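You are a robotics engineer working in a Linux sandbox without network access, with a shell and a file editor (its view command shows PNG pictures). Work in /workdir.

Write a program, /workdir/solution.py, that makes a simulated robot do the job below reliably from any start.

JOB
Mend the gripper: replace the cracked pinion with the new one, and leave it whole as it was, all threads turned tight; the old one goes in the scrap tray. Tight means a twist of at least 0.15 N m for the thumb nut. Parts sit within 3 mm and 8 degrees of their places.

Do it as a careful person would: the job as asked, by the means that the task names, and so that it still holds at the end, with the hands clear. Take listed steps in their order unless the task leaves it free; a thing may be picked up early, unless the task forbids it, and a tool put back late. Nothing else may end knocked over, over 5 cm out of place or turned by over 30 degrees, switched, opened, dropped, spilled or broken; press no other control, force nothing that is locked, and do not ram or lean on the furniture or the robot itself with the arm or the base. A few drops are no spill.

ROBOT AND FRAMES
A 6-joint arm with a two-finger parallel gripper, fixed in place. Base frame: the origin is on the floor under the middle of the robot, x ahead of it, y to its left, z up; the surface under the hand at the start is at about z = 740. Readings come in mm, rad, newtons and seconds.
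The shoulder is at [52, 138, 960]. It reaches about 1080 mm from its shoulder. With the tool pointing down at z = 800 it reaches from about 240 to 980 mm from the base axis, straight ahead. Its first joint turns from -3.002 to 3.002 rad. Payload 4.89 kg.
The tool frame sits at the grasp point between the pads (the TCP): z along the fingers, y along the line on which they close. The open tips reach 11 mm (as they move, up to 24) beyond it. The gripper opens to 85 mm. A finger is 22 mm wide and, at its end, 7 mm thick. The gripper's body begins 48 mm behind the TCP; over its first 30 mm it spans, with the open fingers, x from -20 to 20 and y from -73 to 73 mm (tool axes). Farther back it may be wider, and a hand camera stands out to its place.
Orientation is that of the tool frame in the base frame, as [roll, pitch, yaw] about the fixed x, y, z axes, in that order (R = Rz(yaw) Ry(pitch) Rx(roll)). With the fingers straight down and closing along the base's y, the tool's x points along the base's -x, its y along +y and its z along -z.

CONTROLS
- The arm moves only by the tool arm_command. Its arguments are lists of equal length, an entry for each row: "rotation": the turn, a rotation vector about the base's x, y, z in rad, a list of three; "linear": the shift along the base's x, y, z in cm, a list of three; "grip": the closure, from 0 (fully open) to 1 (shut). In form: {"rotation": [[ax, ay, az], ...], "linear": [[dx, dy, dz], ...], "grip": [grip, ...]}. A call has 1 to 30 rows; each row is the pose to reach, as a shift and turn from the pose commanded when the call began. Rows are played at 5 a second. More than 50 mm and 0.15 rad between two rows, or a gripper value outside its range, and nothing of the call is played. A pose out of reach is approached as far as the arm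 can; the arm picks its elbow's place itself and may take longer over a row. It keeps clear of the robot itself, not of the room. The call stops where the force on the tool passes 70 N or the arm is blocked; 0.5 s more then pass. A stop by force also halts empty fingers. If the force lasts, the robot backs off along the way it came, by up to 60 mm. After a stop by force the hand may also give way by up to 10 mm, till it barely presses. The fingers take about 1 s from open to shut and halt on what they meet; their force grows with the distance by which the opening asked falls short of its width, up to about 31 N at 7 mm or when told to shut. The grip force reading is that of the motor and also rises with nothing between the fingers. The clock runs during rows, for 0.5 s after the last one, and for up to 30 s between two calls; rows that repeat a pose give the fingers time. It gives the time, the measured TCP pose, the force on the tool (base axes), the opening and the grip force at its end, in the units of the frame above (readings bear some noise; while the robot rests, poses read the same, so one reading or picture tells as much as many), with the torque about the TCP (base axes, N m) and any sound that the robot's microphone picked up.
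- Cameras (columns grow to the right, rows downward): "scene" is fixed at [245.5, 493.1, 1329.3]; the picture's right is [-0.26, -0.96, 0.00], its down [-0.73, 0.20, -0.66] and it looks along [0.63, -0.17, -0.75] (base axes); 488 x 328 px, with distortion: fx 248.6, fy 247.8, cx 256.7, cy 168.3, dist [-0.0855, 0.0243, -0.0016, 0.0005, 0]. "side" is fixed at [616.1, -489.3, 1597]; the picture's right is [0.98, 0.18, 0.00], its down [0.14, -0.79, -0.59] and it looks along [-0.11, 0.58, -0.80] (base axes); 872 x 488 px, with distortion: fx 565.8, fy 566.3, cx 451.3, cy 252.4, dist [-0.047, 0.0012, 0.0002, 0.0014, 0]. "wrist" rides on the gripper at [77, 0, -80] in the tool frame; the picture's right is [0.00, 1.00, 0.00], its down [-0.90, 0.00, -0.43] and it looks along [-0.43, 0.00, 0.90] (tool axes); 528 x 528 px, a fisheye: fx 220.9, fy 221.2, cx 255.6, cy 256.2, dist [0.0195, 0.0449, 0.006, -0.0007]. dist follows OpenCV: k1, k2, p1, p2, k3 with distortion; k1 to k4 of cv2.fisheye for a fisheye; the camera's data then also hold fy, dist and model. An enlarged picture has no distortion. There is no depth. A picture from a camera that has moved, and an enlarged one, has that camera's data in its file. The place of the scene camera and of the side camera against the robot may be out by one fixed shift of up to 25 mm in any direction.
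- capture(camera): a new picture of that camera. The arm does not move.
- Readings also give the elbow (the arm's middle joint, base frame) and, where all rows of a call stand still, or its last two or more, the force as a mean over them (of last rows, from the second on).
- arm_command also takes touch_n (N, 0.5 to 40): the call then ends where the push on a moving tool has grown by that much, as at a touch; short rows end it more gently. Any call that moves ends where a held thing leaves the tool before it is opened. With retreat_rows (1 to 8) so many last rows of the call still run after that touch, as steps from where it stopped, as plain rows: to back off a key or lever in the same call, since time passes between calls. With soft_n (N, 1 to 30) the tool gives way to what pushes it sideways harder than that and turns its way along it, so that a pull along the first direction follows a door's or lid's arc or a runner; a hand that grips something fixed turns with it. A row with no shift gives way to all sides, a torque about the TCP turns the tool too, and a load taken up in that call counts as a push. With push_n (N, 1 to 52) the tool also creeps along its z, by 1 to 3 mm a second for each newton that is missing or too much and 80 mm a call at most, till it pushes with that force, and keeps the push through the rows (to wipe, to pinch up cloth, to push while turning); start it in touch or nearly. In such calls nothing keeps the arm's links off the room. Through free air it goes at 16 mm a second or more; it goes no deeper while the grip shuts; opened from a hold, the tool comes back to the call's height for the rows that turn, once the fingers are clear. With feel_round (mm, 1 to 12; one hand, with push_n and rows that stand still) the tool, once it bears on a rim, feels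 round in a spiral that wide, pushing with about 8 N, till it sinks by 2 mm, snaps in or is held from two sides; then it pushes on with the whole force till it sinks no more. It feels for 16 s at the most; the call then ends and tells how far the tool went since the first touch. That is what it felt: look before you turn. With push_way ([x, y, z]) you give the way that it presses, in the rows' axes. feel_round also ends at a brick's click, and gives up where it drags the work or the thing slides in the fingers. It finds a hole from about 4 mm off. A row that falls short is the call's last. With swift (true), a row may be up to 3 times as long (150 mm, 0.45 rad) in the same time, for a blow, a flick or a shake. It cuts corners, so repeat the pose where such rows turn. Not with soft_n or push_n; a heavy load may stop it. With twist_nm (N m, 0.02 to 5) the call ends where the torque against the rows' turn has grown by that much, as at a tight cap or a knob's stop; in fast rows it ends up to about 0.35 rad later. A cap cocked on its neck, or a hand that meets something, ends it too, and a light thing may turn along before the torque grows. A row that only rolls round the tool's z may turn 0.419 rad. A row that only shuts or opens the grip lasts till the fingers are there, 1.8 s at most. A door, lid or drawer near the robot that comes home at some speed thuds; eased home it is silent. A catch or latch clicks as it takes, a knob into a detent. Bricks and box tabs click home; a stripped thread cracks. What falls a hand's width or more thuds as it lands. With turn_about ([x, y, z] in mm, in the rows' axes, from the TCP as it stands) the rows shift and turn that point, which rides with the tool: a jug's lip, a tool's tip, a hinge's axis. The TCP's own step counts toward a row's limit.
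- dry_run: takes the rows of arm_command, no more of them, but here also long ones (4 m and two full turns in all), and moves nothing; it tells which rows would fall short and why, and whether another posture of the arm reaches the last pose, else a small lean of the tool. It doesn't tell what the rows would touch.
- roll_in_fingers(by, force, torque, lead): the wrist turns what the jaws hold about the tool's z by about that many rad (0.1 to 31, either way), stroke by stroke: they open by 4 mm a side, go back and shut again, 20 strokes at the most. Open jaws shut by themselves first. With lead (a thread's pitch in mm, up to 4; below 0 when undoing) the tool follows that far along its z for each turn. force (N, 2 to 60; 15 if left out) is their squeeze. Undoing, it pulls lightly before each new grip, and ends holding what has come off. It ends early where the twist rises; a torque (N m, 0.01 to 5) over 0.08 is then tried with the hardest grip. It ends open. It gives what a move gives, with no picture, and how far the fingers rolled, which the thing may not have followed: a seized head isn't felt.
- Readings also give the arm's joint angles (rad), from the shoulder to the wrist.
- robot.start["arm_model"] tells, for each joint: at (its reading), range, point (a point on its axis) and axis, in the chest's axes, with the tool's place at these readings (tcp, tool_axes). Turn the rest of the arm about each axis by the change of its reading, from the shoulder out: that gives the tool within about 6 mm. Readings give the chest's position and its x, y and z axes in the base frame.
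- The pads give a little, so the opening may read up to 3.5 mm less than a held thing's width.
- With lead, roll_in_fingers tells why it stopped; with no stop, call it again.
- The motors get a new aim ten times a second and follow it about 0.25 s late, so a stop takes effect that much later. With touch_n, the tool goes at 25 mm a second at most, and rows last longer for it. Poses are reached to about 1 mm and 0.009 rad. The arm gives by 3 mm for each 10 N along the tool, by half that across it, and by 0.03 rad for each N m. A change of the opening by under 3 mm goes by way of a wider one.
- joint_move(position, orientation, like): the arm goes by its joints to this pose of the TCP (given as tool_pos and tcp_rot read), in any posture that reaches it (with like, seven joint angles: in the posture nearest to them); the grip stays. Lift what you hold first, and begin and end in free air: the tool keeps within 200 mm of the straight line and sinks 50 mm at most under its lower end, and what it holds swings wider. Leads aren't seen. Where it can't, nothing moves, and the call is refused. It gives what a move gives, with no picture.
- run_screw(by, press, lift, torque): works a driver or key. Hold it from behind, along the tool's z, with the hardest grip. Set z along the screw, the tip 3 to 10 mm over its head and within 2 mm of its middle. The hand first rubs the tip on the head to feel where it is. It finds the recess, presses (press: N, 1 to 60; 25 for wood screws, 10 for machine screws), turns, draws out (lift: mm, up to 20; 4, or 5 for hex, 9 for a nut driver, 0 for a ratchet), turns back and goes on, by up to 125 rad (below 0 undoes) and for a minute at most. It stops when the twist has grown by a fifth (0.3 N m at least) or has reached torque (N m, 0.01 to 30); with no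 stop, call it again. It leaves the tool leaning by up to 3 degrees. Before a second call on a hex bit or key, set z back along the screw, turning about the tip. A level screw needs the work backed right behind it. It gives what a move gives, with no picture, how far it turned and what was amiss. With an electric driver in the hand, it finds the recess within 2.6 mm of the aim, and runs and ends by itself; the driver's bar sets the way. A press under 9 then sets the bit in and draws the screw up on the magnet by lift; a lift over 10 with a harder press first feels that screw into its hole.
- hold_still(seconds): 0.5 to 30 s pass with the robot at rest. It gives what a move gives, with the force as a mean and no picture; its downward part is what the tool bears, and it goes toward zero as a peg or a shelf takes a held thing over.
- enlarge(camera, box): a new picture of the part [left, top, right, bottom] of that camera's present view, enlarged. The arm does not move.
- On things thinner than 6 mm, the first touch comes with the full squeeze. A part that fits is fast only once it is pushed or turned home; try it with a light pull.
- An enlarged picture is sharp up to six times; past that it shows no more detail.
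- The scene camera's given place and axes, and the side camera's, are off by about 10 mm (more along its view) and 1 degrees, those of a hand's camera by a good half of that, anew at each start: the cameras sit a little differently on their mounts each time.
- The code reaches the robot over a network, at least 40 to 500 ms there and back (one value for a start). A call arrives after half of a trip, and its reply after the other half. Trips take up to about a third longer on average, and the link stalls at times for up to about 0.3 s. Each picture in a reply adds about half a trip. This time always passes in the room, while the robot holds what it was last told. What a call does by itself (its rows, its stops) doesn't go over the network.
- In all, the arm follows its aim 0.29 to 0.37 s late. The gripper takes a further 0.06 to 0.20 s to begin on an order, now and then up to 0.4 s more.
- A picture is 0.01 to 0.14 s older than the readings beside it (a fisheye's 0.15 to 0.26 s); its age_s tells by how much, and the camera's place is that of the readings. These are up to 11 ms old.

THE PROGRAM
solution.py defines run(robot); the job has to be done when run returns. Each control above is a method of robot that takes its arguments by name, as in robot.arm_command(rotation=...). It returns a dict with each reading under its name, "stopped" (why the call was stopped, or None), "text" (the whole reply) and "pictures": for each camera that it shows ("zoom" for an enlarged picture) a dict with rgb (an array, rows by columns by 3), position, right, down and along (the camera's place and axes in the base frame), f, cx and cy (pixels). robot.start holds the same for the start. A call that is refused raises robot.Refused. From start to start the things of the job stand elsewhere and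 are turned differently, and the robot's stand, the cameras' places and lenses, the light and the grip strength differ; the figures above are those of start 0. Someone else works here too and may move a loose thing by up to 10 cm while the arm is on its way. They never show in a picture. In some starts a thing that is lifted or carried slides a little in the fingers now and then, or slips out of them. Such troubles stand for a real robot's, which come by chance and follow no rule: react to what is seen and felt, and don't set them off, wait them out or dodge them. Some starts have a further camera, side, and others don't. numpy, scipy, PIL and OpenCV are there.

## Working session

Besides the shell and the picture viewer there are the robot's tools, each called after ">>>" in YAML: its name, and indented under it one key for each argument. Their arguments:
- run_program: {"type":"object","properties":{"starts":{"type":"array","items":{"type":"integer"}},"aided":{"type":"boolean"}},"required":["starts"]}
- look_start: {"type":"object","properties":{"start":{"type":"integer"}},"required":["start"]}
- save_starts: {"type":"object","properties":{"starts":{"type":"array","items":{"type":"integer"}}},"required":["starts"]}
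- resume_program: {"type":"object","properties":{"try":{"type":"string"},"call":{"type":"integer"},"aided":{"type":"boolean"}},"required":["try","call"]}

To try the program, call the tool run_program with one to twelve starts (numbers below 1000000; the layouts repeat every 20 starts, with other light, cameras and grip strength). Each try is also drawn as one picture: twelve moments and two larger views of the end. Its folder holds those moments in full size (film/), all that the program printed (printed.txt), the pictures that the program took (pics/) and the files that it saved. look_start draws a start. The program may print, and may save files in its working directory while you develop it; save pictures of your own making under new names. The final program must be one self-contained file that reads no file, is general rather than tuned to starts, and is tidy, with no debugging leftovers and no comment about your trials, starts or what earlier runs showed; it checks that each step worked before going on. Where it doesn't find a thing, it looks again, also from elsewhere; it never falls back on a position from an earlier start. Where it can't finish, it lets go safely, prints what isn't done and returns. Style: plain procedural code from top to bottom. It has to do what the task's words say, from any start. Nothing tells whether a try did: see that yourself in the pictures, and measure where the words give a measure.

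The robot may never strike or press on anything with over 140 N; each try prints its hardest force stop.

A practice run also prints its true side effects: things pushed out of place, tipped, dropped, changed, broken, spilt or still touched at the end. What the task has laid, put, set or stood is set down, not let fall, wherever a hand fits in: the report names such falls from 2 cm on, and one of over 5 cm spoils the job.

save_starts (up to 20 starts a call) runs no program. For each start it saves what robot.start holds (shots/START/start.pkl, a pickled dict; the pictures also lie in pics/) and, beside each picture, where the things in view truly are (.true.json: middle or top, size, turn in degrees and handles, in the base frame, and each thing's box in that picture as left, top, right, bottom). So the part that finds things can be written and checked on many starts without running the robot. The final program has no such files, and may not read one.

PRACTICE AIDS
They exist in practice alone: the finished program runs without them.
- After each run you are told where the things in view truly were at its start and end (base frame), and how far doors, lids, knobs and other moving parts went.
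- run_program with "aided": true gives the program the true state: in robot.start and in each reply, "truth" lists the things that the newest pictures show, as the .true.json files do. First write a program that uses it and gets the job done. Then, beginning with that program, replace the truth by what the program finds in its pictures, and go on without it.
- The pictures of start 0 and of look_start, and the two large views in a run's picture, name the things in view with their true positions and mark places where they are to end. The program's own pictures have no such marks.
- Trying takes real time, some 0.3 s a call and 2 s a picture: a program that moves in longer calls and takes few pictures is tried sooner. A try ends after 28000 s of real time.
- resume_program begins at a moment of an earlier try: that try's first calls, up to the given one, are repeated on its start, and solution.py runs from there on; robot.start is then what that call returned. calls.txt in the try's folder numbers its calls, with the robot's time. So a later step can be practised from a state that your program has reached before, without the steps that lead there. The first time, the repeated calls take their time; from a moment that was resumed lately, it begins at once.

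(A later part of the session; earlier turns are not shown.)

```bash
cd /workdir; sed -n 420,830p main.py
```

```text
    values = np.concatenate([rough(chunk) for chunk in np.array_split(grid, len(grid) // 2000 + 1)])
    simplex = np.r_[np.zeros((1, free.sum())), np.eye(free.sum())]
    fits = []
    for pose in grid[np.argsort(-values)[:3]]:
        for score, stride in ((rough, 0.7), (sharp, 0.3)):
            basis = np.diag(steps * stride)[free]
            best = minimize(lambda q: -score((pose + q @ basis)[None])[0], simplex[0], method="Nelder-Mead",
                            options=dict(initial_simplex=simplex, xatol=0.03, fatol=1e-3))
            pose = pose + best.x @ basis
        fits.append((pose, -best.fun))
    return max(fits, key=lambda fit: fit[1])


# ---------------------------------------------------------------- finding the gripper

def red_marks(view):
    """The middles, in pixels, of the small red patches in an enlarged picture."""
    red, green, blue = cv2.GaussianBlur(view["rgb"].astype(np.float32), (0, 0), 0.7).transpose(2, 0, 1)
    mask = (red > 1.45 * green + 8) & (red > 1.15 * blue + 8) & (green < 1.3 * blue + 10)
    count, labels, stats, middles = cv2.connectedComponentsWithStats(mask.astype(np.uint8))
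    found = []
    for i in range(1, count):
        depth = (on_plane(view, middles[i], S.origin[2] + MARKS[0, 2]) - view["position"]) @ view["axes"][:, 2]
        if 2 < stats[i, 4] * (depth / view["f"]) ** 2 < 35:
            weight = cv2.dilate((labels == i).astype(np.uint8), np.ones((5, 5))) * np.clip(red - green - 5, 0, None)
            moments = cv2.moments(weight)
            found.append([moments["m10"] / moments["m00"], moments["m01"] / moments["m00"]])
    return np.array(found).reshape(-1, 2)


def match_marks(view):
    """The gripper's middle and heading from its two pairs of red marks, or None."""
    spots = on_plane(view, red_marks(view), S.origin[2] + MARKS[0, 2])
    pairs = [((a + b) / 2, a - b) for a, b in itertools.combinations(spots, 2) if 5 < np.linalg.norm(a - b) < 12]
    half = MARKS[1::2, :2].mean(0)
    for (a, across), (b, _) in itertools.combinations(pairs, 2):
        heading = np.arctan2(*(a - b)[1::-1]) - np.arctan2(half[1], half[0])
        if abs(np.linalg.norm(a - b) / (2 * np.linalg.norm(half)) - 1) < 0.12 and abs(across @ unit(heading)) < 4:
            return (a + b) / 2 - MARKS[0, 2] * UP, heading
    return None


def blue_places(view):
    """Places with about as much deep blue as the two jaws show, the likeliest first."""
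    colours, seen, places = plan_view(view, np.r_[view["position"][:2], TABLE_GUESS + 60], 550, 2.5)
    red, green, blue = colours.transpose(2, 0, 1)
    density = cv2.GaussianBlur((seen & (blue > 1.5 * green + 5) & (blue > 2.2 * red + 5)).astype(np.float32), (0, 0), 22)
    found = []
    while density.max() > 0.015 and len(found) < 3:
        found.append(places.reshape(-1, 3)[density.argmax()])
        density[np.linalg.norm(places - found[-1], axis=-1) < 160] = 0
    return found


def find_gripper():
    """Look from high up for the blue jaws, and set the work frame roughly by the red marks."""
    high = TABLE_GUESS + 360
    go(np.r_[S.pos[:2], high], lean=(0, 0, 0))
    for reach, bearing in ((680, 0.1), (620, 0.6), (680, -0.4), (820, 0.2), (480, 0.2)):
        go(reach * unit(bearing) + high * UP, bearing, rest=1)
        for place, yaw in itertools.product(blue_places(capture()), (bearing, bearing + 0.8)):
            go(camera_over(place, high + 80 - place[2], yaw), yaw, rest=1)
            match = match_marks(enlarge(place, 125))
            if match:
                S.origin = match[0]
                across = np.arctan2(S.origin[1], S.origin[0]) - np.pi / 2
                S.heading = across + wrap(match[1] - across, np.pi)
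                return
    raise Trouble("the gripper was not found")


def calibrate():
    """Fit the work frame and the camera's mount to the red marks as seen from several sides."""
    sightings = []
    for x, height, turn, tilt in ((100, 290, 0, 0), (-100, 290, 0, 0), (0, 215, 0, -0.4), (0, 215, 0, 0.4),
                                  (0, 190, 1.5, 0), (0, 190, 0, 0), (0, 190, -1.5, 0), (0, 320, -1.5, 0),
                                  (0, 200, -2.3, 0)):
        yaw, lean = S.heading + np.pi / 2 + turn, tilt * unit(S.heading + np.pi / 2)
        go(camera_over(work(x, 0, MARKS[0, 2]), height, yaw, lean), yaw, lean, rest=3)
        view = enlarge(work(0, 0, MARKS[0, 2]), 95)
        match = match_marks(view)
        if match:
            pixels, turned = red_marks(view), Rotation.from_rotvec((S.heading + wrap(match[1] - S.heading, np.pi)) * UP)
            expected = project(view, match[0] + turned.apply(MARKS))
            sightings.append((view, pixels[np.linalg.norm(pixels - expected[:, None], axis=-1).argmin(1)]))
    if len(sightings) < 6:
        raise Trouble("the gripper's red marks were seen too seldom to measure its place")

    def mount(q):
        return S.mount[0] + q[:3], S.mount[1] @ Rotation.from_rotvec(q[3:6] / 100).as_matrix()

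    def misfit(q):
        place, axes = mount(q)
        marks = MARKS + np.r_[np.zeros(6), q[10:16]].reshape(4, 3)
        marks = S.origin + q[6:9] + Rotation.from_rotvec((S.heading + q[9] / 100) * UP).apply(marks)
        errors = [q[:3] / 30, q[3:6] / 5, q[10:16] / 2]
        for view, pixels in sightings:
            pos, rot = view["tool"]
            lens = dict(view, position=pos + rot.apply(place), axes=rot.as_matrix() @ axes)
            errors.append((project(lens, marks) - pixels).ravel())
        return np.concatenate(errors)

    fit = least_squares(misfit, least_squares(misfit, np.zeros(16)).x, loss="soft_l1", f_scale=0.7)
    S.mount, S.origin, S.heading = mount(fit.x), S.origin + fit.x[6:9], S.heading + fit.x[9] / 100
    note("calibration", len(sightings), fit.x, fit.fun.std(), "ERR", wrap(S.origin[:2] - [572.79, 148.4], 35.355), S.origin[2] - 740, np.degrees(S.heading) + 45)
    if np.median(np.abs(fit.fun)) > 1.5:
        raise Trouble("the pictures of the gripper's red marks do not agree")


def jaw_offsets():
    """How far along x each jaw's red mark stands from the housing's."""
    yaw = S.heading + np.pi / 2
    for height, y in ((175, 0), (235, 0), (200, -40)):
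        travel(camera_over(work(0, y, 0), 0, yaw), height, yaw)
        view = enlarge(work(0, 0, MARKS[0, 2]), 105)
        spots = in_work(on_plane(view, red_marks(view), S.origin[2] + MARKS[0, 2]))
        offsets = [[dx for dx, dy, _ in spots - mark if abs(dy) < 3 and abs(dx) < 35] for mark in MARKS]
        note("marks", offsets)
        if all(offsets):
            nearest = np.array([min(found, key=abs) for found in offsets])
            return nearest[2:] - nearest[:2]
    raise Trouble("the jaws' red marks cannot be seen")


# ---------------------------------------------------------------- finding things on the table

def survey(point):
    """A map of the table round the point, which the camera sees from high up and clear of the hand."""
    yaw = S.heading + np.pi / 2
    travel(point + 100 * unit(yaw), OVER, yaw)
    return table_map(capture(), np.r_[point[:2], S.origin[2]])


def cells_of(part, plan):
    """The cells of a plan that the part covers where it lies."""
    middle = part.foot + (part.foot[2] + part.height / 2 - S.origin[2]) * (part.foot - plan.eye) / (plan.eye - part.foot)[2]
    return off_part(part, plan.places - middle, part.yaw) < 3 + part.height / 4


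def has_colour(part, warmth):
    """Whether these ratios of red to blue, as logarithms, suit the part."""
    return np.percentile(warmth, 70) > 0.3 if part.warm else np.percentile(warmth, 30) < 0.4


def likely_places(part, plan):
    """Where the plan shows something of the part's size and colour, other than the parts whose places are known."""
    things = plan.things | ~plan.seen
    for other in S.parts:
        if other is not part and not other.seated:
            things &= ~cells_of(other, plan)

    def wider_than(cells, radius):
        disc = cv2.getStructuringElement(cv2.MORPH_ELLIPSE, (2 * int(radius / plan.scale) + 1,) * 2)
        return cv2.morphologyEx(cells.astype(np.uint8), cv2.MORPH_OPEN, disc) > 0

    small = wider_than(things & plan.seen & ~wider_than(things, part.radius + 14), 4)
    count, labels = cv2.connectedComponents(small.astype(np.uint8))
    found = []
    for cells in (labels == i for i in range(1, count)):
        middle, size = plan.places[cells].mean(0), cells.sum() * plan.scale ** 2 / (np.pi * part.radius * part.length)
        note("  blob", in_work(middle), size, np.median(plan.warmth[cells])) if 0.2 < size < 4 else 0
        if 0.3 < size < 3.5 and has_colour(part, plan.warmth[cells]) and np.linalg.norm(within_reach(middle) - middle) < 100:
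            toward = plan.eye - middle
            found.append(middle + toward * [1, 1, 0] * part.height / 2 / toward[2])
    return found


def fit_place(part, view, foot, yaw, span, tilt=0.0, turns=0.0):
    """Fit the resting part to a picture, up to span from foot. Returns the fit's score, foot, yaw and tilt."""
    turned = Rotation.from_rotvec(yaw * UP)
    pose, score = fit_edges(view, resting_edges(part, tilt), (foot, turned), [0, 0, 0, 0, 0, part.hold], [span, span, 0, 0, 0, turns])
    if part.threaded and not tilt:      # an upright nut shows no collar
        score -= max(fit_edges(view, ring(part.steps[0][0], part.height), (foot, turned), pose, [0.1, 0, 0, 0, 0, 0])[1] - 0.2, 0)
    foot = foot + turned.apply(pose[:3])
    shade = np.log(plan_view(view, foot + 0.8 * part.height * UP, 0.7 * part.radius, 0.5)[0] + 6)
    note("  fit", part.name, in_work(foot), "tilt", round(np.degrees(tilt)), "yaw", round(np.degrees(wrap(yaw + pose[5] - part.hold - S.heading))), score, np.percentile(shade[..., 0] - shade[..., 2], [30, 70]))
    return score * has_colour(part, shade[..., 0] - shade[..., 2]), foot, yaw + pose[5] - part.hold, tilt


def accept(part, fits, least):
    """Take the best of the fits as the part's place, if it is good enough."""
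    score, *place = max(fits, key=lambda fit: fit[0])
    if score >= least:
        part.foot, part.yaw, part.tilt = place
    return score >= least


def look_down_on(foot, yaw, radius, width, plumb=False):
    """An enlarged picture with the hand over foot, or with the camera plumb over it."""
    point = camera_over(foot, 0, yaw) if plumb else foot
    travel(point, OVER if in_work(point)[1] > FAR else TRAVEL, yaw, width)
    return enlarge(foot + 8 * UP, radius)


def still_there(part):
    """Measure the part afresh where it was left. Returns whether it still stands upright there."""
    view = look_down_on(part.foot, part.yaw, part.length + 15, part.width + 14)
    fits = [fit_place(part, view, part.foot, part.yaw, 5, tilt, 0.08 * bool(part.period))
            for tilt in part.rests if abs(np.sin(tilt)) < 0.01]
    return accept(part, fits, 0.4) and not part.tilt


def found_at(part, place):
    """Whether the part lies about there on the table, whichever way up."""
    view = look_down_on(place, S.heading, part.length + 20, 85, plumb=True)
    return accept(part, [fit_place(part, view, place, S.heading, 7, tilt, np.pi if np.sin(tilt) > 0.01 else part.period / 2)
                         for tilt in part.rests], 0.36)


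def found_on_gripper(part):
    """Whether the part lies flat on its shaft or stud, on the racks or on the base plate."""
    yaw, post = S.heading + part.approach, part.seat + THREAD_LENGTH * part.threaded * UP
    view = look_down_on(work(0, 20, 55), S.heading + np.pi / 2, 125, 85)
    fits = [fit_place(part, view, post, yaw, 0.8)]
    if not part.period:
        fits += [fit_place(part, view, work(0, y, z), yaw, 75) for y, z in ((0, 55), (-20, 8))]
    found = accept(part, fits, 0.42 if part.period else 0.55)
    part.seated = found and np.linalg.norm((part.foot - post)[:2]) < 3
    if part.seated:
        part.foot, part.yaw = post, yaw
    return found


def locate(part):
    """Look for the part round its last known place, then all over the table."""
    last = part.foot
    lookouts = [last] + [work(x, y, 0) for y in (-40, 230) for x in (-220, 220, 0, -440, 440)]
    for point in lookouts:
        for place in sorted(likely_places(part, survey(point)), key=lambda place: np.linalg.norm(place - last))[:4]:
            if found_at(part, place):
                return
        if point is last and np.linalg.norm(in_work(last)[:2]) < 170 and found_on_gripper(part):
            return
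    raise Lost(f"the {part.name} was not found")


def free_spot(part, wish, yaw, lean=0.0):
    """A bare place on the table near the wish, where the hand has room to put the part down at that yaw and lean."""
    rot = attitude(yaw, lean * unit(yaw + np.pi / 2))
    tcp = part.grip * UP - rot.apply((TIP + part.tip - part.grip) * UP) + 11 * abs(np.sin(lean)) * UP
    hand = tcp + rot.apply(hand_outline(part.width + 14))
    for x, y in (wish, (-wish[0], wish[1]), (-350, -30), (350, -30)):
        plan = survey(work(x, y, 0))
        along = np.round((part.length - part.radius) * unit(yaw)[1::-1] / plan.scale).astype(int)
        room = np.min([np.roll(depth_in(plan.bare, plan.scale), side * along, (0, 1)) for side in (-1, 0, 1)], 0)
        local = in_work(plan.places)
        good = (room > part.radius + 28) & (local[..., 1] < FAR - 5)
        good[1::2], good[:, 1::2] = False, False
        cost = np.linalg.norm(local[good] - [x, y, 0], axis=-1)
        for spot in plan.places[good][np.argsort(cost)]:
            if np.allclose(within_reach(spot + tcp + 150 * UP, rot), spot + tcp + 150 * UP) and headroom(spot + hand, 8, plan) > 0:
                return spot
    raise Trouble(f"there is no free place for the {part.name}")


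def tray_in(view):
    """The middle of the red tray and the heading of its long side, as the picture shows them, or None."""
    colours, seen, places = plan_view(view, np.r_[view["position"][:2], S.origin[2] + 28], 420, 2.0)
    red, green, blue = colours.transpose(2, 0, 1)
    mask = (seen & (red > 1.8 * green + 5) & (red > 1.6 * blue + 5) & (green < 1.4 * blue + 8)).astype(np.uint8)
    for outline in cv2.findContours(cv2.morphologyEx(mask, cv2.MORPH_CLOSE, np.ones((5, 5))), cv2.RETR_EXTERNAL, cv2.CHAIN_APPROX_SIMPLE)[0]:
        middle, sides, angle = cv2.minAreaRect(places[outline[:, 0, 1], outline[:, 0, 0], :2].astype(np.float32))
        if min(sides) > 90 and max(sides) < 165:
            note("tray", in_work(np.r_[middle, 740]), sides, angle)
            return np.r_[middle, S.origin[2]], np.radians(angle + 90 * (sides[0] < sides[1]))
    return None


def find_tray():
    """The tray, as seen last from nearly above it."""
    yaw = S.heading + np.pi / 2
    for x in (300, 0, -250, 420, -420):
        point = work(x, 40, 0)
        for height in (TRAVEL + 130, TRAVEL + 50):
            travel(point, height, yaw)
            tray = tray_in(capture())
            if not tray:
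                break
            point = tray[0] + 80 * unit(yaw)
        else:
            return tray
    raise Trouble("the scrap tray was not found")


# ---------------------------------------------------------------- handling

def look_in_hand(part, standing=False):
    """Measure the part's pose in the fingers, which it may have slid in.

    While it is still standing where it was taken, its height is known, which shows the measurement's bias.
    """
    pos, rot = tool_pose()
    frame = (pos, rot * DOWN)
    view = enlarge(pos + frame[1].apply(part.held[:3] + part.height / 2 * UP), min(part.length + 14, 72))
    far = Rotation.from_rotvec(part.hold * UP).apply(part.edges[:, :3])[:, 0] > -4
    edges = part.edges[~(far & (part.edges[:, 2] < part.tip))]
    turns = {np.pi / 2: 0.1, np.pi: 0.005}.get(part.period, 0)
    guess = np.r_[0, 0, -TIP - part.tip, 0, 0, part.hold]
    level = fit_edges(view, edges, frame, guess, [8, 0.6, 8, 0, 0, turns])
    if standing:
        guess[2] = part.foot[2] - pos[2]
        part.held, score = fit_edges(view, edges, frame, guess, [8, 0.6, 0, 0, 0, turns])
        part.bias = np.clip(level[0] - part.held, -2, 2) * [1, 0, 1, 0, 0, 0]
        note("standing", part.name, part.held[:3] - guess[:3], np.degrees(part.held[5]), score, "bias", part.bias[:3], "foot", in_work(foot_in_hand(part)))
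        return
    tilted = fit_edges(view, edges, frame, guess, [8, 0.6, 8, 0, 0.25, turns])
    note("in hand", part.name, (level[0] - part.bias - part.held)[:3], np.degrees(level[0][5]), level[1], "|", (tilted[0] - part.bias - part.held)[:3], np.degrees(tilted[0][4:]), tilted[1])
    pose, score = tilted if abs(tilted[0][4]) > 0.04 and tilted[1] > level[1] + 0.04 else level
    if score < 0.25:
        raise Trouble(f"the {part.name} cannot be made out in the fingers")
    part.held = pose - part.bias


def pose_for(part, foot, yaw):
    """The hand's place, yaw and lean that put the held part upright with its foot there."""
    yaw = yaw - (part.held[5] - part.hold)
    lean = -part.held[4] * unit(yaw + np.pi / 2)
    return foot - (attitude(yaw, lean) * DOWN).apply(part.held[:3]), yaw, lean


def foot_in_hand(part):
    pos, rot = tool_pose()
    return pos + (rot * DOWN).apply(part.held[:3])


def close_on(part, least=None):
    """Shut the fingers on something as wide as the part, or as its least extent; on anything else, open them again."""
    go(width=0)
    if S.reply["finger_force"] < 15:
        go(rest=2)
    if not (least or part.width) - 3.5 < S.reply["grip_width"] < part.width + (5 if least else 2):
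        note("missed", S.reply["grip_width"])
        let_go(part, 9)
        raise Trouble(f"the {part.name} is not between the fingers")
    S.holding, S.held_width, part.held = part, S.reply["grip_width"], np.r_[0, 0, -TIP - part.tip, 0, 0, part.hold]


def let_go(part, gap=14):
    S.holding = None
    go(width=part.width + gap)
    if S.reply["grip_width"] < part.width + gap / 2:
        go(rest=2)


def reach_for(part, pos, opening, plan=None):
    """From above, bring the open fingers down round the part till the TCP is at pos, slowly where room is scarce."""
    hand = pos + attitude(S.yaw, S.lean).apply(hand_outline(opening))
    above = 5 + max(part.height - part.tip, 2 * part.radius * abs(np.sin(part.tilt)), -headroom(hand, 8, plan))
    go(pos + (above + 8) * UP, width=opening)
    settle(pos + above * UP)
    if feel_down(above):
        if S.pos[2] > pos[2] + 2.5:
            raise Trouble(f"something is in the fingers' way at the {part.name}")
        go(S.pos + 1.5 * UP)
    else:
        settle(pos)


def lift(part):
    """Draw the held part straight up, off its shaft or studs if it is on them."""
    clear = max(S.origin[2] + part.post * part.seated - foot_in_hand(part)[2], 0) + 5
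    if move(S.pos + clear * UP, step=4, touch_n=15):
        raise Trouble(f"the {part.name} does not come off")
    part.seated = False


def take(part):
    """Pick the part up from its seat or from the table."""
    if not part.seated and not still_there(part):
        search(part)
        if not still_there(part):
            raise Trouble(f"the {part.name} does not stay where it was found")
    if part.seated:
        travel(part.foot, TRAVEL, part.yaw, width=part.width + 14)
    else:
        go(yaw=part.yaw)
    reach_for(part, part.foot + (TIP + part.tip) * UP, part.width + 14)
    close_on(part)
    look_in_hand(part, standing=True)
    if part.seated and part.threaded:
        unscrew(part)
    lift(part)


def route(part, start, end):
    """Closely spaced points along the shortest way that leads as little as may be over the gripper and loose parts."""
    def spaced(corners):
        return np.concatenate([np.linspace(a, b, int(np.linalg.norm(b - a) / 3) + 2) for a, b in zip(corners, corners[1:])])

    def cost(track):
        loose = [off_part(other, track - other.foot, other.yaw) < part.length + 4
                 for other in S.parts if other is not part and not other.seated]
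        return len(track) + 5 * (gripper_height(track, part.length) > 0).sum() + 3 * np.sum(loose)

    start, end = (np.r_[point[:2], S.origin[2]] for point in (start, end))
    corners = [work(x, y, 0) for x in (-165, -125, -38, 38, 125, 215) for y in (-85, 86)]
    return min((spaced([start, *via, end]) for count in range(3) for via in itertools.permutations(corners, count)), key=cost)


def carry(part, foot, yaw, lean=(0, 0, 0), plan=None):
    """Bring the held part above foot, gently and no higher than need be."""
    underside = patch(-part.length, part.length, 0, part.radius, 0)
    underside = Rotation.from_euler("XYZ", part.held[3:]).apply(underside[off_part(part, underside) < 2]) + part.held[:3]
    outline = np.r_[hand_outline(S.held_width), DOWN.apply(underside)]
    track = route(part, foot_in_hand(part), foot)
    turns = np.linspace(np.r_[S.yaw, S.lean], np.r_[yaw, lean], len(track))
    places, heights = [], []
    for point, turn in zip(track, turns):
        rot = attitude(turn[0], turn[1:])
        places.append(point - (rot * DOWN).apply(part.held[:3]))
        heights.append(max(LOW, 9 - headroom(places[-1] + rot.apply(outline), 6, plan)))
```

```bash
cd /workdir; sed -n 830,1214p main.py
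```

```text
        heights.append(max(LOW, 9 - headroom(places[-1] + rot.apply(outline), 6, plan)))
    run = np.r_[0, np.cumsum(np.linalg.norm(np.diff(track, axis=0), axis=1))]
    heights = (np.array(heights) - 3 * np.abs(run - run[:, None])).max(1)
    path = np.r_[[np.r_[S.pos, S.yaw, S.lean]], np.c_[np.array(places) + heights[:, None] * UP, turns]]
    steps = np.diff(path, axis=0)
    clock = np.r_[0, np.cumsum(np.maximum(np.linalg.norm(steps[:, :3], axis=1) / 13, np.linalg.norm(steps[:, 3:], axis=1) / 0.12))]
    ticks = np.r_[np.linspace(0, clock[-1], int(clock[-1]) + 2)[1:], clock[-1], clock[-1]]
    rows = np.array([np.interp(ticks, clock, column) for column in path.T]).T
    note("carry", part.name, len(rows), np.c_[in_work(track)[:, :2], heights][np.linspace(0, len(track) - 1, 7).astype(int)].round().astype(int).tolist())
    why = play([(row[:3], row[3], row[4:]) for row in rows])
    if why:
        raise Trouble(f"the arm was stopped while it carried the {part.name}: {why}")


def lowest(part):
    """The height of the held part's foot, or of the finger tips where they stand out below it."""
    return min(foot_in_hand(part)[2], tool_pose()[0][2] - TIP)


def set_down(part, foot):
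    """Stand the held part there. Returns False, with the part still held, if it meets anything higher."""
    yaw, reach = S.heading + np.pi / 2, np.linalg.norm(foot[:2])
    lean = np.clip((reach - 940) / 260, 0, 0.6) * np.cross(foot * [1, 1, 0] / reach, UP)
    carry(part, foot, yaw, lean)
    look_in_hand(part)
    highest = foot[2] + 4 + part.radius * np.linalg.norm(lean)
    if not feel_down(foot_in_hand(part)[2] - foot[2] + 10) or lowest(part) > highest:
        go(S.pos + LOW * UP, step=10)
        return False
    note("down", part.name, in_work(foot_in_hand(part)))
    part.foot, part.yaw = np.r_[foot_in_hand(part)[:2], foot[2]], yaw
    let_go(part)
    go(S.pos + 30 * UP, step=15)
    return True


def park(part, wish):
    """Take the part off the gripper and stand it on the table, unless a slip has left it standing there."""
    if not part.seated:
        return
    spot = free_spot(part, wish, S.heading + np.pi / 2)
    take(part)
    if not set_down(part, spot):
        raise Trouble(f"the {part.name} could not be put down")


def spot_in_tray():
    """The place on the tray's floor that is as near its middle as the arm easily reaches."""
    middle, heading = find_tray()
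    grid = np.array(list(itertools.product(np.linspace(-20, 20, 9), np.linspace(-10, 10, 5))))
    spots = middle + grid @ [unit(heading), unit(heading + np.pi / 2)] + 4 * UP
    return spots[np.argmin(np.linalg.norm(grid, axis=1) + 5 * np.maximum(np.linalg.norm(spots[:, :2], axis=1) - 940, 0))]


def lies_in_tray(part):
    """Whether something of the part's size and brown colour shows within the tray's rim."""
    middle, heading = find_tray()
    colours, _, places = plan_view(enlarge(middle + 10 * UP, 90), middle + 10 * UP, 80, 1.0)
    red, green, blue = colours.transpose(2, 0, 1)
    inside = (np.abs((places - middle) @ unit(heading)) < 62) & (np.abs((places - middle) @ unit(heading + np.pi / 2)) < 52)
    brown = inside & (red > green) & (green > 0.45 * red) & (green > 1.35 * blue + 2)
    note("in tray", brown.sum() / (np.pi * part.radius ** 2))
    return brown.sum() > 0.3 * np.pi * part.radius ** 2


def scrap(part):
    """Take the part off the gripper and stand it in the tray."""
    spot = spot_in_tray()
    take(part)
    if not set_down(part, spot) or not lies_in_tray(part):
        raise Trouble(f"the {part.name} did not get into the tray")


def set_jaws():
    """Slide the loose jaws to their red marks, where they have left them."""
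    for _ in range(3):
        offsets = jaw_offsets()
        if np.abs(offsets).max() < 1.0:
            return
        for x, offset in zip((-57, 57), offsets):
            if abs(offset) > 0.7:
                travel(work(x + offset, 0, 0), TRAVEL, S.heading + np.pi * (x > 0), width=44)
                settle(work(x + offset, 0, 96 + TIP))
                go(width=18, rest=2)
                settle(work(x, 0, 96 + TIP))
                go(width=44, rest=2)
    if np.abs(jaw_offsets()).max() > 2:
        raise Trouble("the jaws do not go to their marks")


def slide_on(part, height):
    """Lower the held part over its shaft or studs till its foot bears at that height over its seat."""
    yaw = S.heading + part.approach
    carry(part, part.seat, yaw)
    start = np.r_[part.seat[:2], S.origin[2] + part.post + 4]
    for dx, dy, turn in ((0, 0, 0), (0, 0, 0), (1, 0, 0.03), (-1, 0, -0.03), (0, 1, -0.03), (0, -1, 0.03)):
        look_in_hand(part)
        settle(*pose_for(part, start + dx * unit(yaw) + dy * unit(yaw + np.pi / 2), yaw + turn * (part.period == np.pi / 2)))
        bears = feel_down(start[2] - part.seat[2] - height + 8, 5)
        note("slide", part.name, bears, in_work(foot_in_hand(part)), S.reply["force"])
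        if bears and lowest(part) < part.seat[2] + height + 1.5:
            return
        go(*pose_for(part, start + 7 * UP, yaw), step=8, rest=2)
    raise Trouble(f"the {part.name} does not go onto its place")


def fit(part):
    """Take the part from the table and put it on its seat."""
    take(part)
    if part.threaded:
        screw_on(part)
    else:
        slide_on(part, 0)
    let_go(part)
    part.foot, part.yaw, part.seated = part.seat, S.heading + part.approach, True
    go(S.pos + 30 * UP, step=15)


# ---------------------------------------------------------------- after a slip

def best_grasp(part, plan):
    """How to take the part as it lies, or None.

    A grasp has the TCP's place, the hand's yaw, its opening, and its leans in taking and in putting down; a lean
    is about the line on which the fingers close, and raises the camera. The best one leaves the part most nearly
    upright, leans least, takes it in the pads' middle and has room to spare.
    """
    middle, grasps = part.foot + grip_height(part, part.tilt) * UP, []
    for turn, lean, aside, (gap, margin) in itertools.product(
            np.arange(0, 2 * np.pi - 0.01, part.period or np.pi / 12), np.radians([0, -11, -22, -33, 11, 22, 33]),
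            (0, -0.55, 0.55, -0.95, 0.95), ((14, 10), (14, 4), (10, 2.5), (6, 1.5))):
        yaw = neutral_yaw() + wrap(part.yaw + turn - neutral_yaw())
        square = abs(np.sin(turn) * np.sin(part.tilt)) < 0.01
        tilt = part.tilt * (1 if part.tilt > 3 else np.cos(turn))
        last = np.clip(lean + tilt, -0.78, 1.08) if square else lean
        left = abs(tilt - last + lean) if square else part.tilt + 0.3 + abs(np.sin(2 * turn))
        cost = 4 * left + 2 * abs(lean) + 0.7 * abs(aside) + 0.3 * bool(lean) + 2 / margin + 0.05 * abs(yaw - S.heading - part.approach)
        if abs(yaw - neutral_yaw()) < 2.85:
            grasps.append(SimpleNamespace(cost=cost, yaw=yaw, lean=lean, last=last, opening=part.width + gap, margin=margin,
                                          aside=aside * (part.length - part.radius + 7.5)))
    for grasp in sorted(grasps, key=lambda grasp: grasp.cost):
        rot = attitude(grasp.yaw, grasp.lean * unit(grasp.yaw + np.pi / 2))
        hand = rot.apply(hand_outline(grasp.opening))
        for depth in (3, 1.5, 0, -1) if grasp.lean or part.tilt else (part.grip - part.tip,):
            grasp.pos = middle + grasp.aside * unit(grasp.yaw) + rot.apply((depth - TIP) * UP)
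            if np.allclose(within_reach(grasp.pos, rot), grasp.pos) and headroom(grasp.pos + hand, grasp.margin, plan) > 0.5:
                return grasp
    return None


def way_out(part, plan, grasp):
    """A level shift that takes the hand and the part from that grasp to where they have room all round, or None."""
    hand = grasp.pos + 3 * UP + attitude(grasp.yaw, grasp.lean * unit(grasp.yaw + np.pi / 2)).apply(hand_outline(grasp.opening))
    spine = part.foot + 3 * UP + np.linspace(-1, 1, 9)[:, None] * (part.length - part.radius) * unit(part.yaw)
    ways = [way for way in map(unit, np.arange(16) * np.pi / 8) if headroom(spine + 45 * way, part.radius + 3, plan) > 0
            and all(headroom(hand + far * way, far / 3, plan) > 0 for far in (3, 6, 12, 24, 34, 45))]
    return 45 * max(ways, key=lambda way: way @ np.sum(ways, 0)) if ways else None


def move_clear(part, plan, grasp):
    """Take the part with that grasp, and put it down in the open with the hand at its last lean.

    With a scant hold it is only drawn out a little way.
    """
    shift = way_out(part, plan, grasp) if grasp.aside or grasp.margin < 4 else None
    yaw = S.heading + np.pi * (grasp.last > 0)
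    spot = free_spot(part, (-230, -70), yaw, grasp.last) if shift is None else np.r_[(part.foot + shift)[:2], S.origin[2]]
    travel(grasp.pos, TRAVEL, grasp.yaw, width=grasp.opening)
    go(np.r_[grasp.pos[:2], S.pos[2]], lean=grasp.lean * unit(grasp.yaw + np.pi / 2))
    reach_for(part, grasp.pos, grasp.opening, plan)
    part.lost = True
    close_on(part, min(part.width, part.height))
    at, rot = tool_pose()
    part.held = np.r_[(rot * DOWN).inv().apply(part.foot - at), 0, -grasp.lean, 0]
    if shift is None:
        carry(part, spot, yaw, grasp.lean * unit(yaw + np.pi / 2), plan)
        lean = grasp.last * unit(yaw + np.pi / 2)
        go(spot + (part.length / 2 + 20) * UP - attitude(yaw, lean).apply((TIP - 2) * UP), lean=lean, step=10)
    else:
        go(S.pos + 3 * UP)
        go(S.pos + shift, step=6)
    feel_down(part.length / 2 + 24)
    note("released", shift, in_work(S.pos), np.degrees(grasp.last), S.reply["grip_width"])
    let_go(part, 9)
    part.foot = spot
    go(S.pos - attitude(S.yaw, S.lean).apply(30 * UP) + 10 * UP, step=10)
    go(S.pos + 60 * UP, lean=(0, 0, 0))


def search(part):
    """Find the part, and see to it that it is on its seat, or upright on the table with room for the hand.

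    Where the hand cannot get at it, a part that stands next to it is moved first.
    """
    for _ in range(7):
        part.seated = False
        locate(part)
        if part.seated:
            break
        plan = survey(part.foot)
        crowd = [part] + [other for other in S.parts if other is not part and not other.seated
                          and off_part(other, part.foot - other.foot, other.yaw) < part.length + 22]
        for thing in crowd:
            plan.depth = depth_in(plan.things & ~cells_of(thing, plan), plan.scale)
            grasp = (thing is part or still_there(thing)) and best_grasp(thing, plan)
            note("grasp", thing.name, in_work(thing.foot), np.degrees(thing.tilt), grasp and (np.degrees([wrap(grasp.yaw - S.heading), grasp.lean, grasp.last]), grasp.aside, grasp.margin), TRUTH(thing), KEEP(thing, plan))
            if grasp:
                break
        else:
            raise Lost(f"the hand cannot get at the {part.name}")
        if len(crowd) == 1 and grasp.margin >= 4 and not (part.tilt or grasp.lean or grasp.aside or part.foot[2] > S.origin[2] + 2):
            part.yaw = grasp.yaw
            break
        move_clear(thing, plan, grasp)
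    else:
        raise Lost(f"the {part.name} could not be stood up")
    part.lost = False


def free_hand():
    """Leave what is held on its shaft or stud if it is on one, else on the table, and lift the hand."""
    part = S.holding
    if part:
        foot = foot_in_hand(part)
        if np.linalg.norm((foot - part.seat)[:2]) > 4 or in_work(foot)[2] > part.post - 2:
            yaw = S.heading + np.pi / 2
            carry(part, free_spot(part, (-200, -80), yaw), yaw)
            feel_down(in_work(foot_in_hand(part))[2] + 10)
        part.foot = foot_in_hand(part)
        let_go(part, 10)
    travel(S.pos)


def persist(step, part, *more):
    """Do a step; where the part slips or the step fails, find the part again and begin the step anew."""
    for tries_left in reversed(range(6)):
        try:
            if S.holding:
                free_hand()
            if part.lost and step is scrap and lies_in_tray(part):
                return
            if part.lost:
                search(part)
            return step(part, *more)
        except Trouble as trouble:
            note("TROUBLE", trouble, in_work(S.pos))
            if isinstance(trouble, Slipped):
                S.holding.foot, S.holding = foot_in_hand(S.holding), None
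                S.reply = S.robot.hold_still(seconds=3)
            if isinstance(trouble, Lost) or not tries_left:
                raise
            print(f"Trying again, as {trouble}.")
            part.lost = True


# ---------------------------------------------------------------- the thumb nuts

def stroke_ends():
    """The yaws between which a nut is turned, with the camera kept off the leaflet's side."""
    middle = S.heading + 1.3
    return max(middle - 2.0, neutral_yaw() - 2.8), min(middle + 2.0, neutral_yaw() + 2.8)


def twist(yaw, **options):
    """Turn the held nut to that yaw, following its thread."""
    return move(S.pos + (yaw - S.yaw) / (2 * np.pi) * THREAD_LEAD * UP, yaw, turn=0.4, **options)


def regrip(nut, yaw, height):
    """Open, turn the hand to that yaw, and take hold again of the nut, which stands so high over its seat."""
    let_go(nut, 9)
    go(yaw=yaw, turn=0.4)
    go(nut.seat + (height + TIP + nut.tip) * UP, yaw, (0, 0, 0))
    close_on(nut)


def unscrew(nut):
    """Undo the held nut stroke by stroke till it follows a light pull."""
    first, last = stroke_ends()
    height = nut.foot[2] - nut.seat[2]
    for _ in range(16):
        start = S.yaw
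        twist(last)
        height = min(height + (S.yaw - start) / (2 * np.pi) * THREAD_LEAD, THREAD_LENGTH)
        if height > THREAD_LENGTH - 1:
            move(S.pos + 4 * UP, step=2, rest=4)
            note("pull", height, in_work(tool_pose()[0]), S.reply["mean force"])
            if S.reply["mean force"][2] > -3:
                return
            go(S.pos - 4 * UP)
        regrip(nut, first, height)
    raise Trouble(f"the {nut.name} does not come off its stud")


def screw_on(nut):
    """Set the held nut on its stud, run it down and tighten it."""
    slide_on(nut, THREAD_LENGTH)
    last, first = stroke_ends()
    height = THREAD_LENGTH
    for _ in range(16):
        start = S.yaw
        met = twist(last, twist_nm=0.12)
        height = max(height + (S.yaw - start) / (2 * np.pi) * THREAD_LEAD, 0)
        if met and height < 1.2:
            break
        regrip(nut, first, height - 0.3)
    else:
        raise Trouble(f"the {nut.name} does not run down its stud")
    regrip(nut, S.heading + nut.approach, 0)
    look_in_hand(nut)
    note("nut foot", in_work(foot_in_hand(nut)))
    if foot_in_hand(nut)[2] > nut.seat[2] + 1.5:
        raise Trouble(f"the {nut.name} has stopped short of the bridge")
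    S.holding = None
    for torque in (0.25, 0.21, 0.18, 0.16):
        S.reply = S.robot.roll_in_fingers(by=2, force=20, torque=torque, lead=THREAD_LEAD)
        adopt_pose()
        note("roll", torque, S.reply["fingers rolled"], S.reply["stopped"])
        if "torque asked" in (S.reply["stopped"] or ""):
            break
    else:
        raise Trouble(f"the {nut.name} did not come tight")


# ---------------------------------------------------------------- the job

def begin(robot):
    S.robot, S.reply, S.grip, S.holding, S.parts, S.table_tint = robot, robot.start, 0.0, None, [], None
    S.origin, S.heading = TABLE_GUESS * UP, 0.0
    S.shoulder = np.add(robot.start["chest position"], robot.start["arm_model"]["point"][0])
    adopt_pose()
    pos, rot = tool_pose()
    S.lens = robot.capture(camera="wrist")["pictures"]["wrist"]
    axes = np.array([S.lens["right"], S.lens["down"], S.lens["along"]], float).T
    S.mount = rot.inv().apply(np.array(S.lens["position"]) - pos), rot.inv().as_matrix() @ axes


def inspect(old, nuts):
    """Look the work over: the jaws at their marks, the nuts down on the bridge and the old pinion in the tray."""
    if np.abs(jaw_offsets()).max() > 2.5:
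        raise Trouble("the jaws do not stand at their marks")
    view = look_down_on(work(0, 0, 88), S.heading, 85, 85, plumb=True)
    for nut in nuts:
        if fit_place(nut, view, nut.seat, nut.yaw, 1.5)[0] < 0.4:
            raise Trouble(f"the {nut.name} is not seen on its seat")
    if not lies_in_tray(old):
        raise Trouble(f"the {old.name} is not seen in the tray")


def list_steps():
    """The job's steps in their order: what each is called, its function and that function's arguments."""
    nuts = [new_part("near thumb nut", NUT, -52, 88, True), new_part("far thumb nut", NUT, 52, 88, True)]
    stack = [new_part("bearing bridge", BRIDGE, 0, 82, False), new_part("bearing", BEARING, 0, 81, False),
             new_part("spacer bush", BUSH, 0, 69, True)]
    old, new = new_part("cracked pinion", PINION, 0, 45, True), new_part("new pinion", PINION, 0, 45, False)
    new.foot, new.seated = work(-220, 0, 0), False
    places = (0, -105), (-115, 75), (170, -5), (58, -110), (116, -108)
    return [("find the new pinion", persist, search, new),
            *[(f"take off the {part.name}", persist, park, part, wish) for part, wish in zip(nuts + stack, places)],
            ("put the cracked pinion in the scrap tray", persist, scrap, old),
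            ("set the jaws to their marks", set_jaws),
            *[(f"fit the {part.name}", persist, fit, part) for part in [new] + stack[::-1]],
            *[(f"screw the {part.name} on tight", persist, fit, part) for part in nuts],
            ("check the work", inspect, old, nuts)]


def run(robot):
    begin(robot)
    steps = [("any of the job",)]
    try:
        find_gripper()
        calibrate()
        steps = list_steps()
        while steps:
            _, function, *arguments = steps[0]
            function(*arguments)
            steps.pop(0)
        print("Done: the new pinion is in, both nuts are tight and the cracked pinion lies in the tray.")
    except (Trouble, robot.Refused) as trouble:
        print(f"Stopped, as {trouble}. Not done: {'; '.join(step[0] for step in steps)}.")
    try:
        free_hand()
        go(within_reach(np.r_[S.pos[:2], S.origin[2] + OVER]), width=85)
    except (Trouble, robot.Refused) as trouble:
        print(f"The hand could not be taken clear, as {trouble}.")
```

```bash
cd /workdir; cat dbg.py; cat exp_head.py; cat exp_loop.py; cat show.sh; ls runs | tail -30; ls runs/023_start14 | head -30
```

```text
def note(*a):
    np.set_printoptions(precision=2, suppress=True, linewidth=250, legacy="1.25")
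    f = lambda x: round(float(x), 2) if isinstance(x, (float, np.floating)) else x
    with open("log.txt", "a") as out:
        print(f"[{S.reply['clock']}]", *[f(x) for x in a], file=out)


def TRUTH(part):
    if "truth" not in S.reply:
        return ""
    T = S.robot.capture(camera="wrist")["truth"]
    T = T["things"] if isinstance(T, dict) else T
    T = [(np.round(in_work(np.array(t["centre"]))), t.get("tilt")) for t in T if "centre" in t and part.name.split()[-1] == t["name"].split()[-1] and ("pinion" not in part.name or part.name == t["name"])]
    return ("TRUE", min(T, key=lambda t: np.linalg.norm(t[0] - in_work(part.foot)))) if T else ""


def KEEP(part, plan):
    import pickle
    if "truth" in S.reply:
        state = {k: v for k, v in vars(S).items() if k not in ("robot", "reply", "lens")}
        state["reply"] = {"joint angles": S.reply["joint angles"], "clock": S.reply["clock"]}
        pickle.dump((state, S.parts.index(part), plan), open(f"grasp_{S.reply['clock']:.0f}.pkl", "wb"))
    return ""


import os, sys, pickle
RNG = np.random.default_rng(int.from_bytes(os.urandom(4), "little"))
real_play, real_look = play, look_down_on
ARMED = []


def look_down_on(foot, yaw, radius, width, plumb=False):
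    view = real_look(foot, yaw, radius, width, plumb)
    T = S.robot.capture(camera="wrist")["truth"]
    T = T["things"] if isinstance(T, dict) else T
    pickle.dump((view, foot, yaw, T, S.origin, S.heading), open(f"view_{S.reply['clock']:.0f}.pkl", "wb"))
    return view


def play(rows, **options):
    part = S.holding
    if ARMED and sys._getframe(1).f_code.co_name == "carry":
        ARMED.clear()
        rows = rows[:RNG.integers(4, len(rows) - 1)]
        if len(rows) > 30:
            real_play(rows[:-30]); rows = rows[-30:]
        back = attitude(S.yaw, S.lean).inv()
        S.reply = S.robot.arm_command(rotation=[(attitude(*r[1:]) * back).as_rotvec().tolist() for r in rows],
                                      linear=[((r[0] - S.pos) / 10).tolist() for r in rows],
                                      grip=[1] * (len(rows) - 2) + [1 - (part.width + 10) / 85] * 2)
        adopt_pose()
        S.grip = 1 - (part.width + 10) / 85
        note("INJECT", part.name, in_work(foot_in_hand(part)))
        S.robot.hold_still(seconds=6)
        note("  lies", TRUTH(part))
        raise Slipped(f"the {part.name} was let fall")
    return real_play(rows, **options)




import os, sys, pickle
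RNG = np.random.default_rng(int.from_bytes(os.urandom(4), "little"))
real_play, real_look = play, look_down_on
ARMED = []


def look_down_on(foot, yaw, radius, width, plumb=False):
    view = real_look(foot, yaw, radius, width, plumb)
    T = S.robot.capture(camera="wrist")["truth"]
    T = T["things"] if isinstance(T, dict) else T
    pickle.dump((view, foot, yaw, T, S.origin, S.heading), open(f"view_{S.reply['clock']:.0f}.pkl", "wb"))
    return view


def play(rows, **options):
    part = S.holding
    if ARMED and sys._getframe(1).f_code.co_name == "carry":
        ARMED.clear()
        rows = rows[:RNG.integers(4, len(rows) - 1)]
        if len(rows) > 30:
            real_play(rows[:-30]); rows = rows[-30:]
        back = attitude(S.yaw, S.lean).inv()
        S.reply = S.robot.arm_command(rotation=[(attitude(*r[1:]) * back).as_rotvec().tolist() for r in rows],
                                      linear=[((r[0] - S.pos) / 10).tolist() for r in rows],
                                      grip=[1] * (len(rows) - 2) + [1 - (part.width + 10) / 85] * 2)
        adopt_pose()
        S.grip = 1 - (part.width + 10) / 85
        note("INJECT", part.name, in_work(foot_in_hand(part)))
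        S.robot.hold_still(seconds=6)
        note("  lies", TRUTH(part))
        raise Slipped(f"the {part.name} was let fall")
    return real_play(rows, **options)



def drop_once(part, done):
    if not done:
        take(part)
        done.append(1)
        ARMED.append(1)
        carry(part, part.seat, S.heading + part.approach)


def upset_jaws():
    for x in (-57, 57):
        d = RNG.uniform(-7, 7)
        travel(work(x, 0, 0), TRAVEL, S.heading + np.pi * (x > 0), width=44)
        settle(work(x, 0, 96 + TIP))
        go(width=18, rest=2)
        settle(work(x + d, 0, 96 + TIP))
        note("UPSET", x, d, S.reply["grip_width"], S.reply["force"])
        go(width=44, rest=2)


real_steps = list_steps


def list_steps():
    steps = []
    for step in real_steps():
        if step[1] is set_jaws:
            steps.append(("upset", upset_jaws))
        steps.append(step)
        if len(step) > 2 and step[2] is park and "bridge" not in step[0]:
            steps += [s for _ in range(2) for s in (("drop", persist, drop_once, step[3], []), step)]
    return steps
#!/bin/bash
# compact view of a log
python - "$@" <<'P'
import sys,re
for f in sys.argv[1:]:
    print("==",f); fits=[]
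    for l in open(f"/workdir/runs/{f}/log.txt"):
        l=l.rstrip()
        m=re.match(r"\[(\S+)\]   fit (.*?) \[(.*?)\] tilt (\d+) yaw (\S+) (\S+)",l)
        if m:
            fits.append(f"{m[4]}:{m[6]}"); t=m[1]; continue
        if re.search(r"touch|pull|blob|tray|in hand|standing|carry|marks|calibration|was let fall|RECOVERED|lies| down |slide .* True|nut foot|roll|released",l): continue
        l=re.sub(r"\s+"," ",l); l=re.sub(r"(\d)\.\d*",r"\1",l); l=l.replace("array","").replace("thumb ","").replace("'TRUE', ","T").replace("(","").replace(")","").replace("[ ","[").replace(" ]","]")
        print(l[:150], " ".join(fits[-4:]) if "grasp" in l or "TROUBLE" in l else ""); fits=[]
P
020_start4
020_start5
021_start10
021_start11
021_start12
021_start13
021_start6
021_start7
021_start8
021_start9
022_start20
022_start21
022_start22
022_start23
022_start24
022_start25
022_start26
022_start27
022_start28
022_start29
022_start30
022_start31
023_start12
023_start13
023_start14
023_start15
023_start16
023_start17
023_start18
023_start19
calls.txt
film
film.png
grasp_1029.pkl
grasp_210.pkl
grasp_255.pkl
grasp_420.pkl
grasp_477.pkl
grasp_50.pkl
grasp_524.pkl
grasp_576.pkl
grasp_625.pkl
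grasp_727.pkl
grasp_775.pkl
grasp_823.pkl
grasp_864.pkl
grasp_942.pkl
grasp_988.pkl
log.txt
pics
printed.txt
solution.py
view_1023.pkl
view_1138.pkl
view_1184.pkl
view_1217.pkl
view_1252.pkl
view_1284.pkl
view_1422.pkl
view_1571.pkl
```

```bash
cd /workdir; cat off.py; cat ed.py; cat starts.txt | head -40
```

```text
"""offline helpers: load pictures of a run with its calibration"""
import sys, json, glob, pickle, re
sys.path.insert(0,'/workdir')
import numpy as np, cv2
import main as M
from main import *
np.set_printoptions(precision=2, suppress=True, linewidth=200, legacy="1.25")
M.note=lambda *a:print(*[round(float(x),2) if isinstance(x,(float,np.floating)) else x for x in a])
def state(run,t=0):
    fs=sorted(glob.glob(f'/workdir/runs/{run}/grasp_*.pkl'),key=lambda f:abs(float(f.split('_')[-1][:-4])-t))
    st,i,plan=pickle.load(open(fs[0],'rb')); vars(S).update(st)
    l=open(f'/workdir/runs/{run}/log.txt').readline()
    S.q=np.array(re.search(r'calibration \d+ \[(.*?)\]',l)[1].split(),float); S.run=run
    return S.parts[i],plan
def load(name):
    f=f'/workdir/runs/{S.run}/pics/{name}'
    j=json.load(open(f+'.json')); j['rgb']=np.ascontiguousarray(cv2.imread(f+'.png')[...,::-1])
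    ax=np.array([j['right'],j['down'],j['along']]).T@Rotation.from_rotvec(S.q[3:6]/100).as_matrix()
    j['position']=np.array(j['position'])+ax@S.mount[1].T@S.q[:3]; j['axes']=ax
    return j
def pics(run,kind,t0,t1):
    """names of pictures taken between t0 and t1"""
    calls=[l.split() for l in open(f'/workdir/runs/{run}/calls.txt')]
    word={'wrist':'capture','zoom':'enlarge'}[kind]
    ts=[float(c[1]) for c in calls if word in c[3]]
    fs=sorted(glob.glob(f'/workdir/runs/{run}/pics/*_{kind}.png'),key=lambda f:int(f.split('/')[-1].split('_')[0]))
    fs=[f for f in fs if not f.split('/')[-1].startswith('000_')]
    assert len(fs)==len(ts),(len(fs),len(ts))
    return [(t,f.split('/')[-1][:-4]) for t,f in zip(ts,fs) if t0<=t<=t1]
def draw(view,centre,half=120):
    plan=table_map(view,centre)
    col,_,_=plan_view(view,centre,half,0.6)
    n=int(half/2); c=plan.things.shape[0]//2
    m=np.zeros(plan.things.shape+(3,),np.uint8); m[plan.bare]=(0,70,0); m[plan.things]=(255,255,255); m[plan.seen&~plan.bare&~plan.things]=(120,0,0)
    m=cv2.resize(m[c-n:c+n+1,c-n:c+n+1],col.shape[1::-1],interpolation=cv2.INTER_NEAREST)
    return np.hstack([col[::-1,:,::-1].astype(np.uint8),m[::-1]]),plan
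import re
class Ed:
    def __init__(s): s.s=open('/workdir/main.py').read()
    def rep(s,a,b,n=1):
        assert s.s.count(a)>=1,a
        assert n==0 or s.s.count(a)==n,(a,s.s.count(a))
        s.s=s.s.replace(a,b)
    def func(s,name,new):
        m=re.search(r'^def %s\(.*?(?=^\n\n|\Z)'%name,s.s,re.S|re.M); assert m,name
        s.s=s.s[:m.start()]+new.strip('\n')+'\n'+s.s[m.end():]
    def save(s): open('/workdir/main.py','w').write(s.s)
0 [511.8, 161.5, 1081.9] [-3.141, 0.0, 3.142] ['scene', 'wrist', 'side'] [0.061, -0.063, 0.0, 1.787, 1.724, 1.571, 0.061] [0.0, 0.1, 960.1]
     gripper jaw [552.0, 156.0, 815.0] [112.0, 41.0, 66.0] -45.0
     gripper jaw [594.0, 141.0, 815.0] [112.0, 41.0, 66.0] 135.0
     new pinion [323.0, 320.0, 752.0] [42.0, 42.0, 24.0] -69.0
     bearing bridge [573.0, 148.0, 832.0] [36.0, 132.0, 20.0] -45.0
     thumb nut [536.0, 112.0, 835.0] [26.0, 26.0, 15.0] -45.0
     thumb nut [610.0, 185.0, 835.0] [26.0, 26.0, 15.0] -45.0
     cracked pinion [573.0, 148.0, 797.0] [42.0, 42.0, 24.0] -45.0
     scrap [820.0, -99.0, 744.0] [124.0, 104.0] -48.0
     leaflet [798.0, 355.0, 873.0] [420.0, 193.0, 265.0] -63.0
1 [617.5, -77.8, 1077.1] [3.141, 0.0, 3.141] ['scene', 'wrist', 'side'] [-0.379, 0.14, 0.0, 1.588, 1.73, 1.571, -0.379] [-0.0, -0.0, 959.9]
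     gripper jaw [517.0, 262.0, 815.0] [112.0, 41.0, 66.0] -45.0
     gripper jaw [558.0, 247.0, 815.0] [112.0, 41.0, 66.0] 135.0
     new pinion [484.0, 447.0, 752.0] [42.0, 42.0, 24.0] -109.0
     bearing bridge [537.0, 254.0, 832.0] [36.0, 132.0, 20.0] -45.0
     thumb nut [501.0, 218.0, 835.0] [26.0, 26.0, 15.0] -45.0
     thumb nut [574.0, 291.0, 835.0] [26.0, 26.0, 15.0] -45.0
     cracked pinion [537.0, 254.0, 797.0] [42.0, 42.0, 24.0] -45.0
     scrap [785.0, 7.0, 744.0] [124.0, 104.0] -48.0
     scrap tray [785.0, 7.0, 755.0] [130.0, 110.0, 30.0] -48.0
2 [556.2, -138.8, 1091.3] [3.142, 0.0, 3.141] ['scene', 'wrist', 'side'] [-0.536, 0.021, 0.0, 1.682, 1.703, 1.571, -0.536] [0.1, 0.1, 959.8]
     gripper jaw [623.0, 156.0, 815.0] [112.0, 41.0, 66.0] -45.0
     gripper jaw [664.0, 141.0, 815.0] [112.0, 41.0, 66.0] 135.0
     new pinion [416.0, 362.0, 752.0] [42.0, 42.0, 24.0] -157.0
     bearing bridge [643.0, 148.0, 832.0] [36.0, 132.0, 20.0] -45.0
     thumb nut [607.0, 112.0, 835.0] [26.0, 26.0, 15.0] -45.0
     thumb nut [680.0, 185.0, 835.0] [26.0, 26.0, 15.0] -45.0
     cracked pinion [643.0, 148.0, 797.0] [42.0, 42.0, 24.0] -45.0
     scrap [891.0, -99.0, 744.0] [124.0, 104.0] -48.0
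3 [380.1, 413.0, 1118.5] [-3.142, 0.0, 3.141] ['scene', 'wrist', 'side'] [0.653, 0.033, 0.0, 1.6, 1.632, 1.571, 0.653] [0.1, -0.1, 960.0]
     gripper jaw [658.0, 120.0, 815.0] [112.0, 41.0, 66.0] -45.0
     gripper jaw [700.0, 106.0, 815.0] [112.0, 41.0, 66.0] 135.0
     new pinion [386.0, 324.0, 752.0] [42.0, 42.0, 24.0] 114.0
     bearing bridge [679.0, 113.0, 832.0] [36.0, 132.0, 20.0] -45.0
     thumb nut [642.0, 76.0, 835.0] [26.0, 26.0, 15.0] -45.0
     thumb nut [716.0, 150.0, 835.0] [26.0, 26.0, 15.0] -45.0
     cracked pinion [679.0, 113.0, 797.0] [42.0, 42.0, 24.0] -45.0
     scrap [926.0, -135.0, 744.0] [124.0, 104.0] -48.0
4 [556.6, -66.7, 1122.0] [-3.141, 0.0, -3.141] ['scene', 'wrist', 'side'] [-0.405, -0.021, 0.0, 1.644, 1.625, 1.571, -0.405] [-0.0, -0.1, 959.9]
     gripper jaw [729.0, 191.0, 815.0] [112.0, 41.0, 66.0] -45.0
```

```bash
cd /workdir; tail -25 runs/023_start14/calls.txt | cut -c1-200; grep -n -E "nut foot|roll|slide .*nut" runs/023_start14/log.txt; cat runs/023_start14/printed.txt | tail -20
```

```text
1026 1544.2 s arm_command
1027 1545.8 s arm_command
1028 1546.7 s arm_command
1029 1548.0 s arm_command
1030 1548.1 s enlarge
1031 1561.0 s roll_in_fingers
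1032 1562.5 s arm_command
1033 1563.6 s arm_command
1034 1564.6 s arm_command
1035 1566.3 s arm_command
1036 1566.4 s enlarge
1037 1569.6 s arm_command
1038 1570.8 s arm_command
1039 1571.0 s enlarge
1040 1571.1 s capture
1041 1573.0 s arm_command
1042 1576.5 s arm_command
1043 1576.6 s capture
1044 1577.8 s arm_command
1045 1579.3 s arm_command
1046 1579.3 s capture
1047 1579.5 s enlarge
1048 1580.5 s arm_command
1049 1582.0 s arm_command
1050 1583.5 s arm_command
251:[1304.0] slide near thumb nut True [  0.08 -52.15  94.1 ] [-1.0, 0.9, 0.6]
254:[1391.7] nut foot [ -0.08 -51.97  87.81]
255:[1402.1] roll 0.25 2.01 None
256:[1414.3] roll 0.21 0.02 the twist at the wrist rose to the torque asked for
264:[1450.7] slide far thumb nut True [  0.02  52.51 100.37] [-0.8, 0.2, -0.5]
268:[1459.3] slide far thumb nut True [-0.1  52.33 93.67] [0.2, 1.1, 0.3]
271:[1548.0] nut foot [ 0.03 51.73 87.91]
272:[1561.0] roll 0.25 0.16 the twist at the wrist rose to the torque asked for
Trying again, as the near thumb nut was let fall.
Trying again, as the near thumb nut was let fall.
Trying again, as the far thumb nut was let fall.
Trying again, as the far thumb nut was let fall.
Trying again, as the bearing was let fall.
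Trying again, as the bearing was let fall.
Trying again, as the bearing is not between the fingers.
Trying again, as the spacer bush was let fall.
Trying again, as the spacer bush was let fall.
Done: the new pinion is in, both nuts are tight and the cracked pinion lies in the tray.
```

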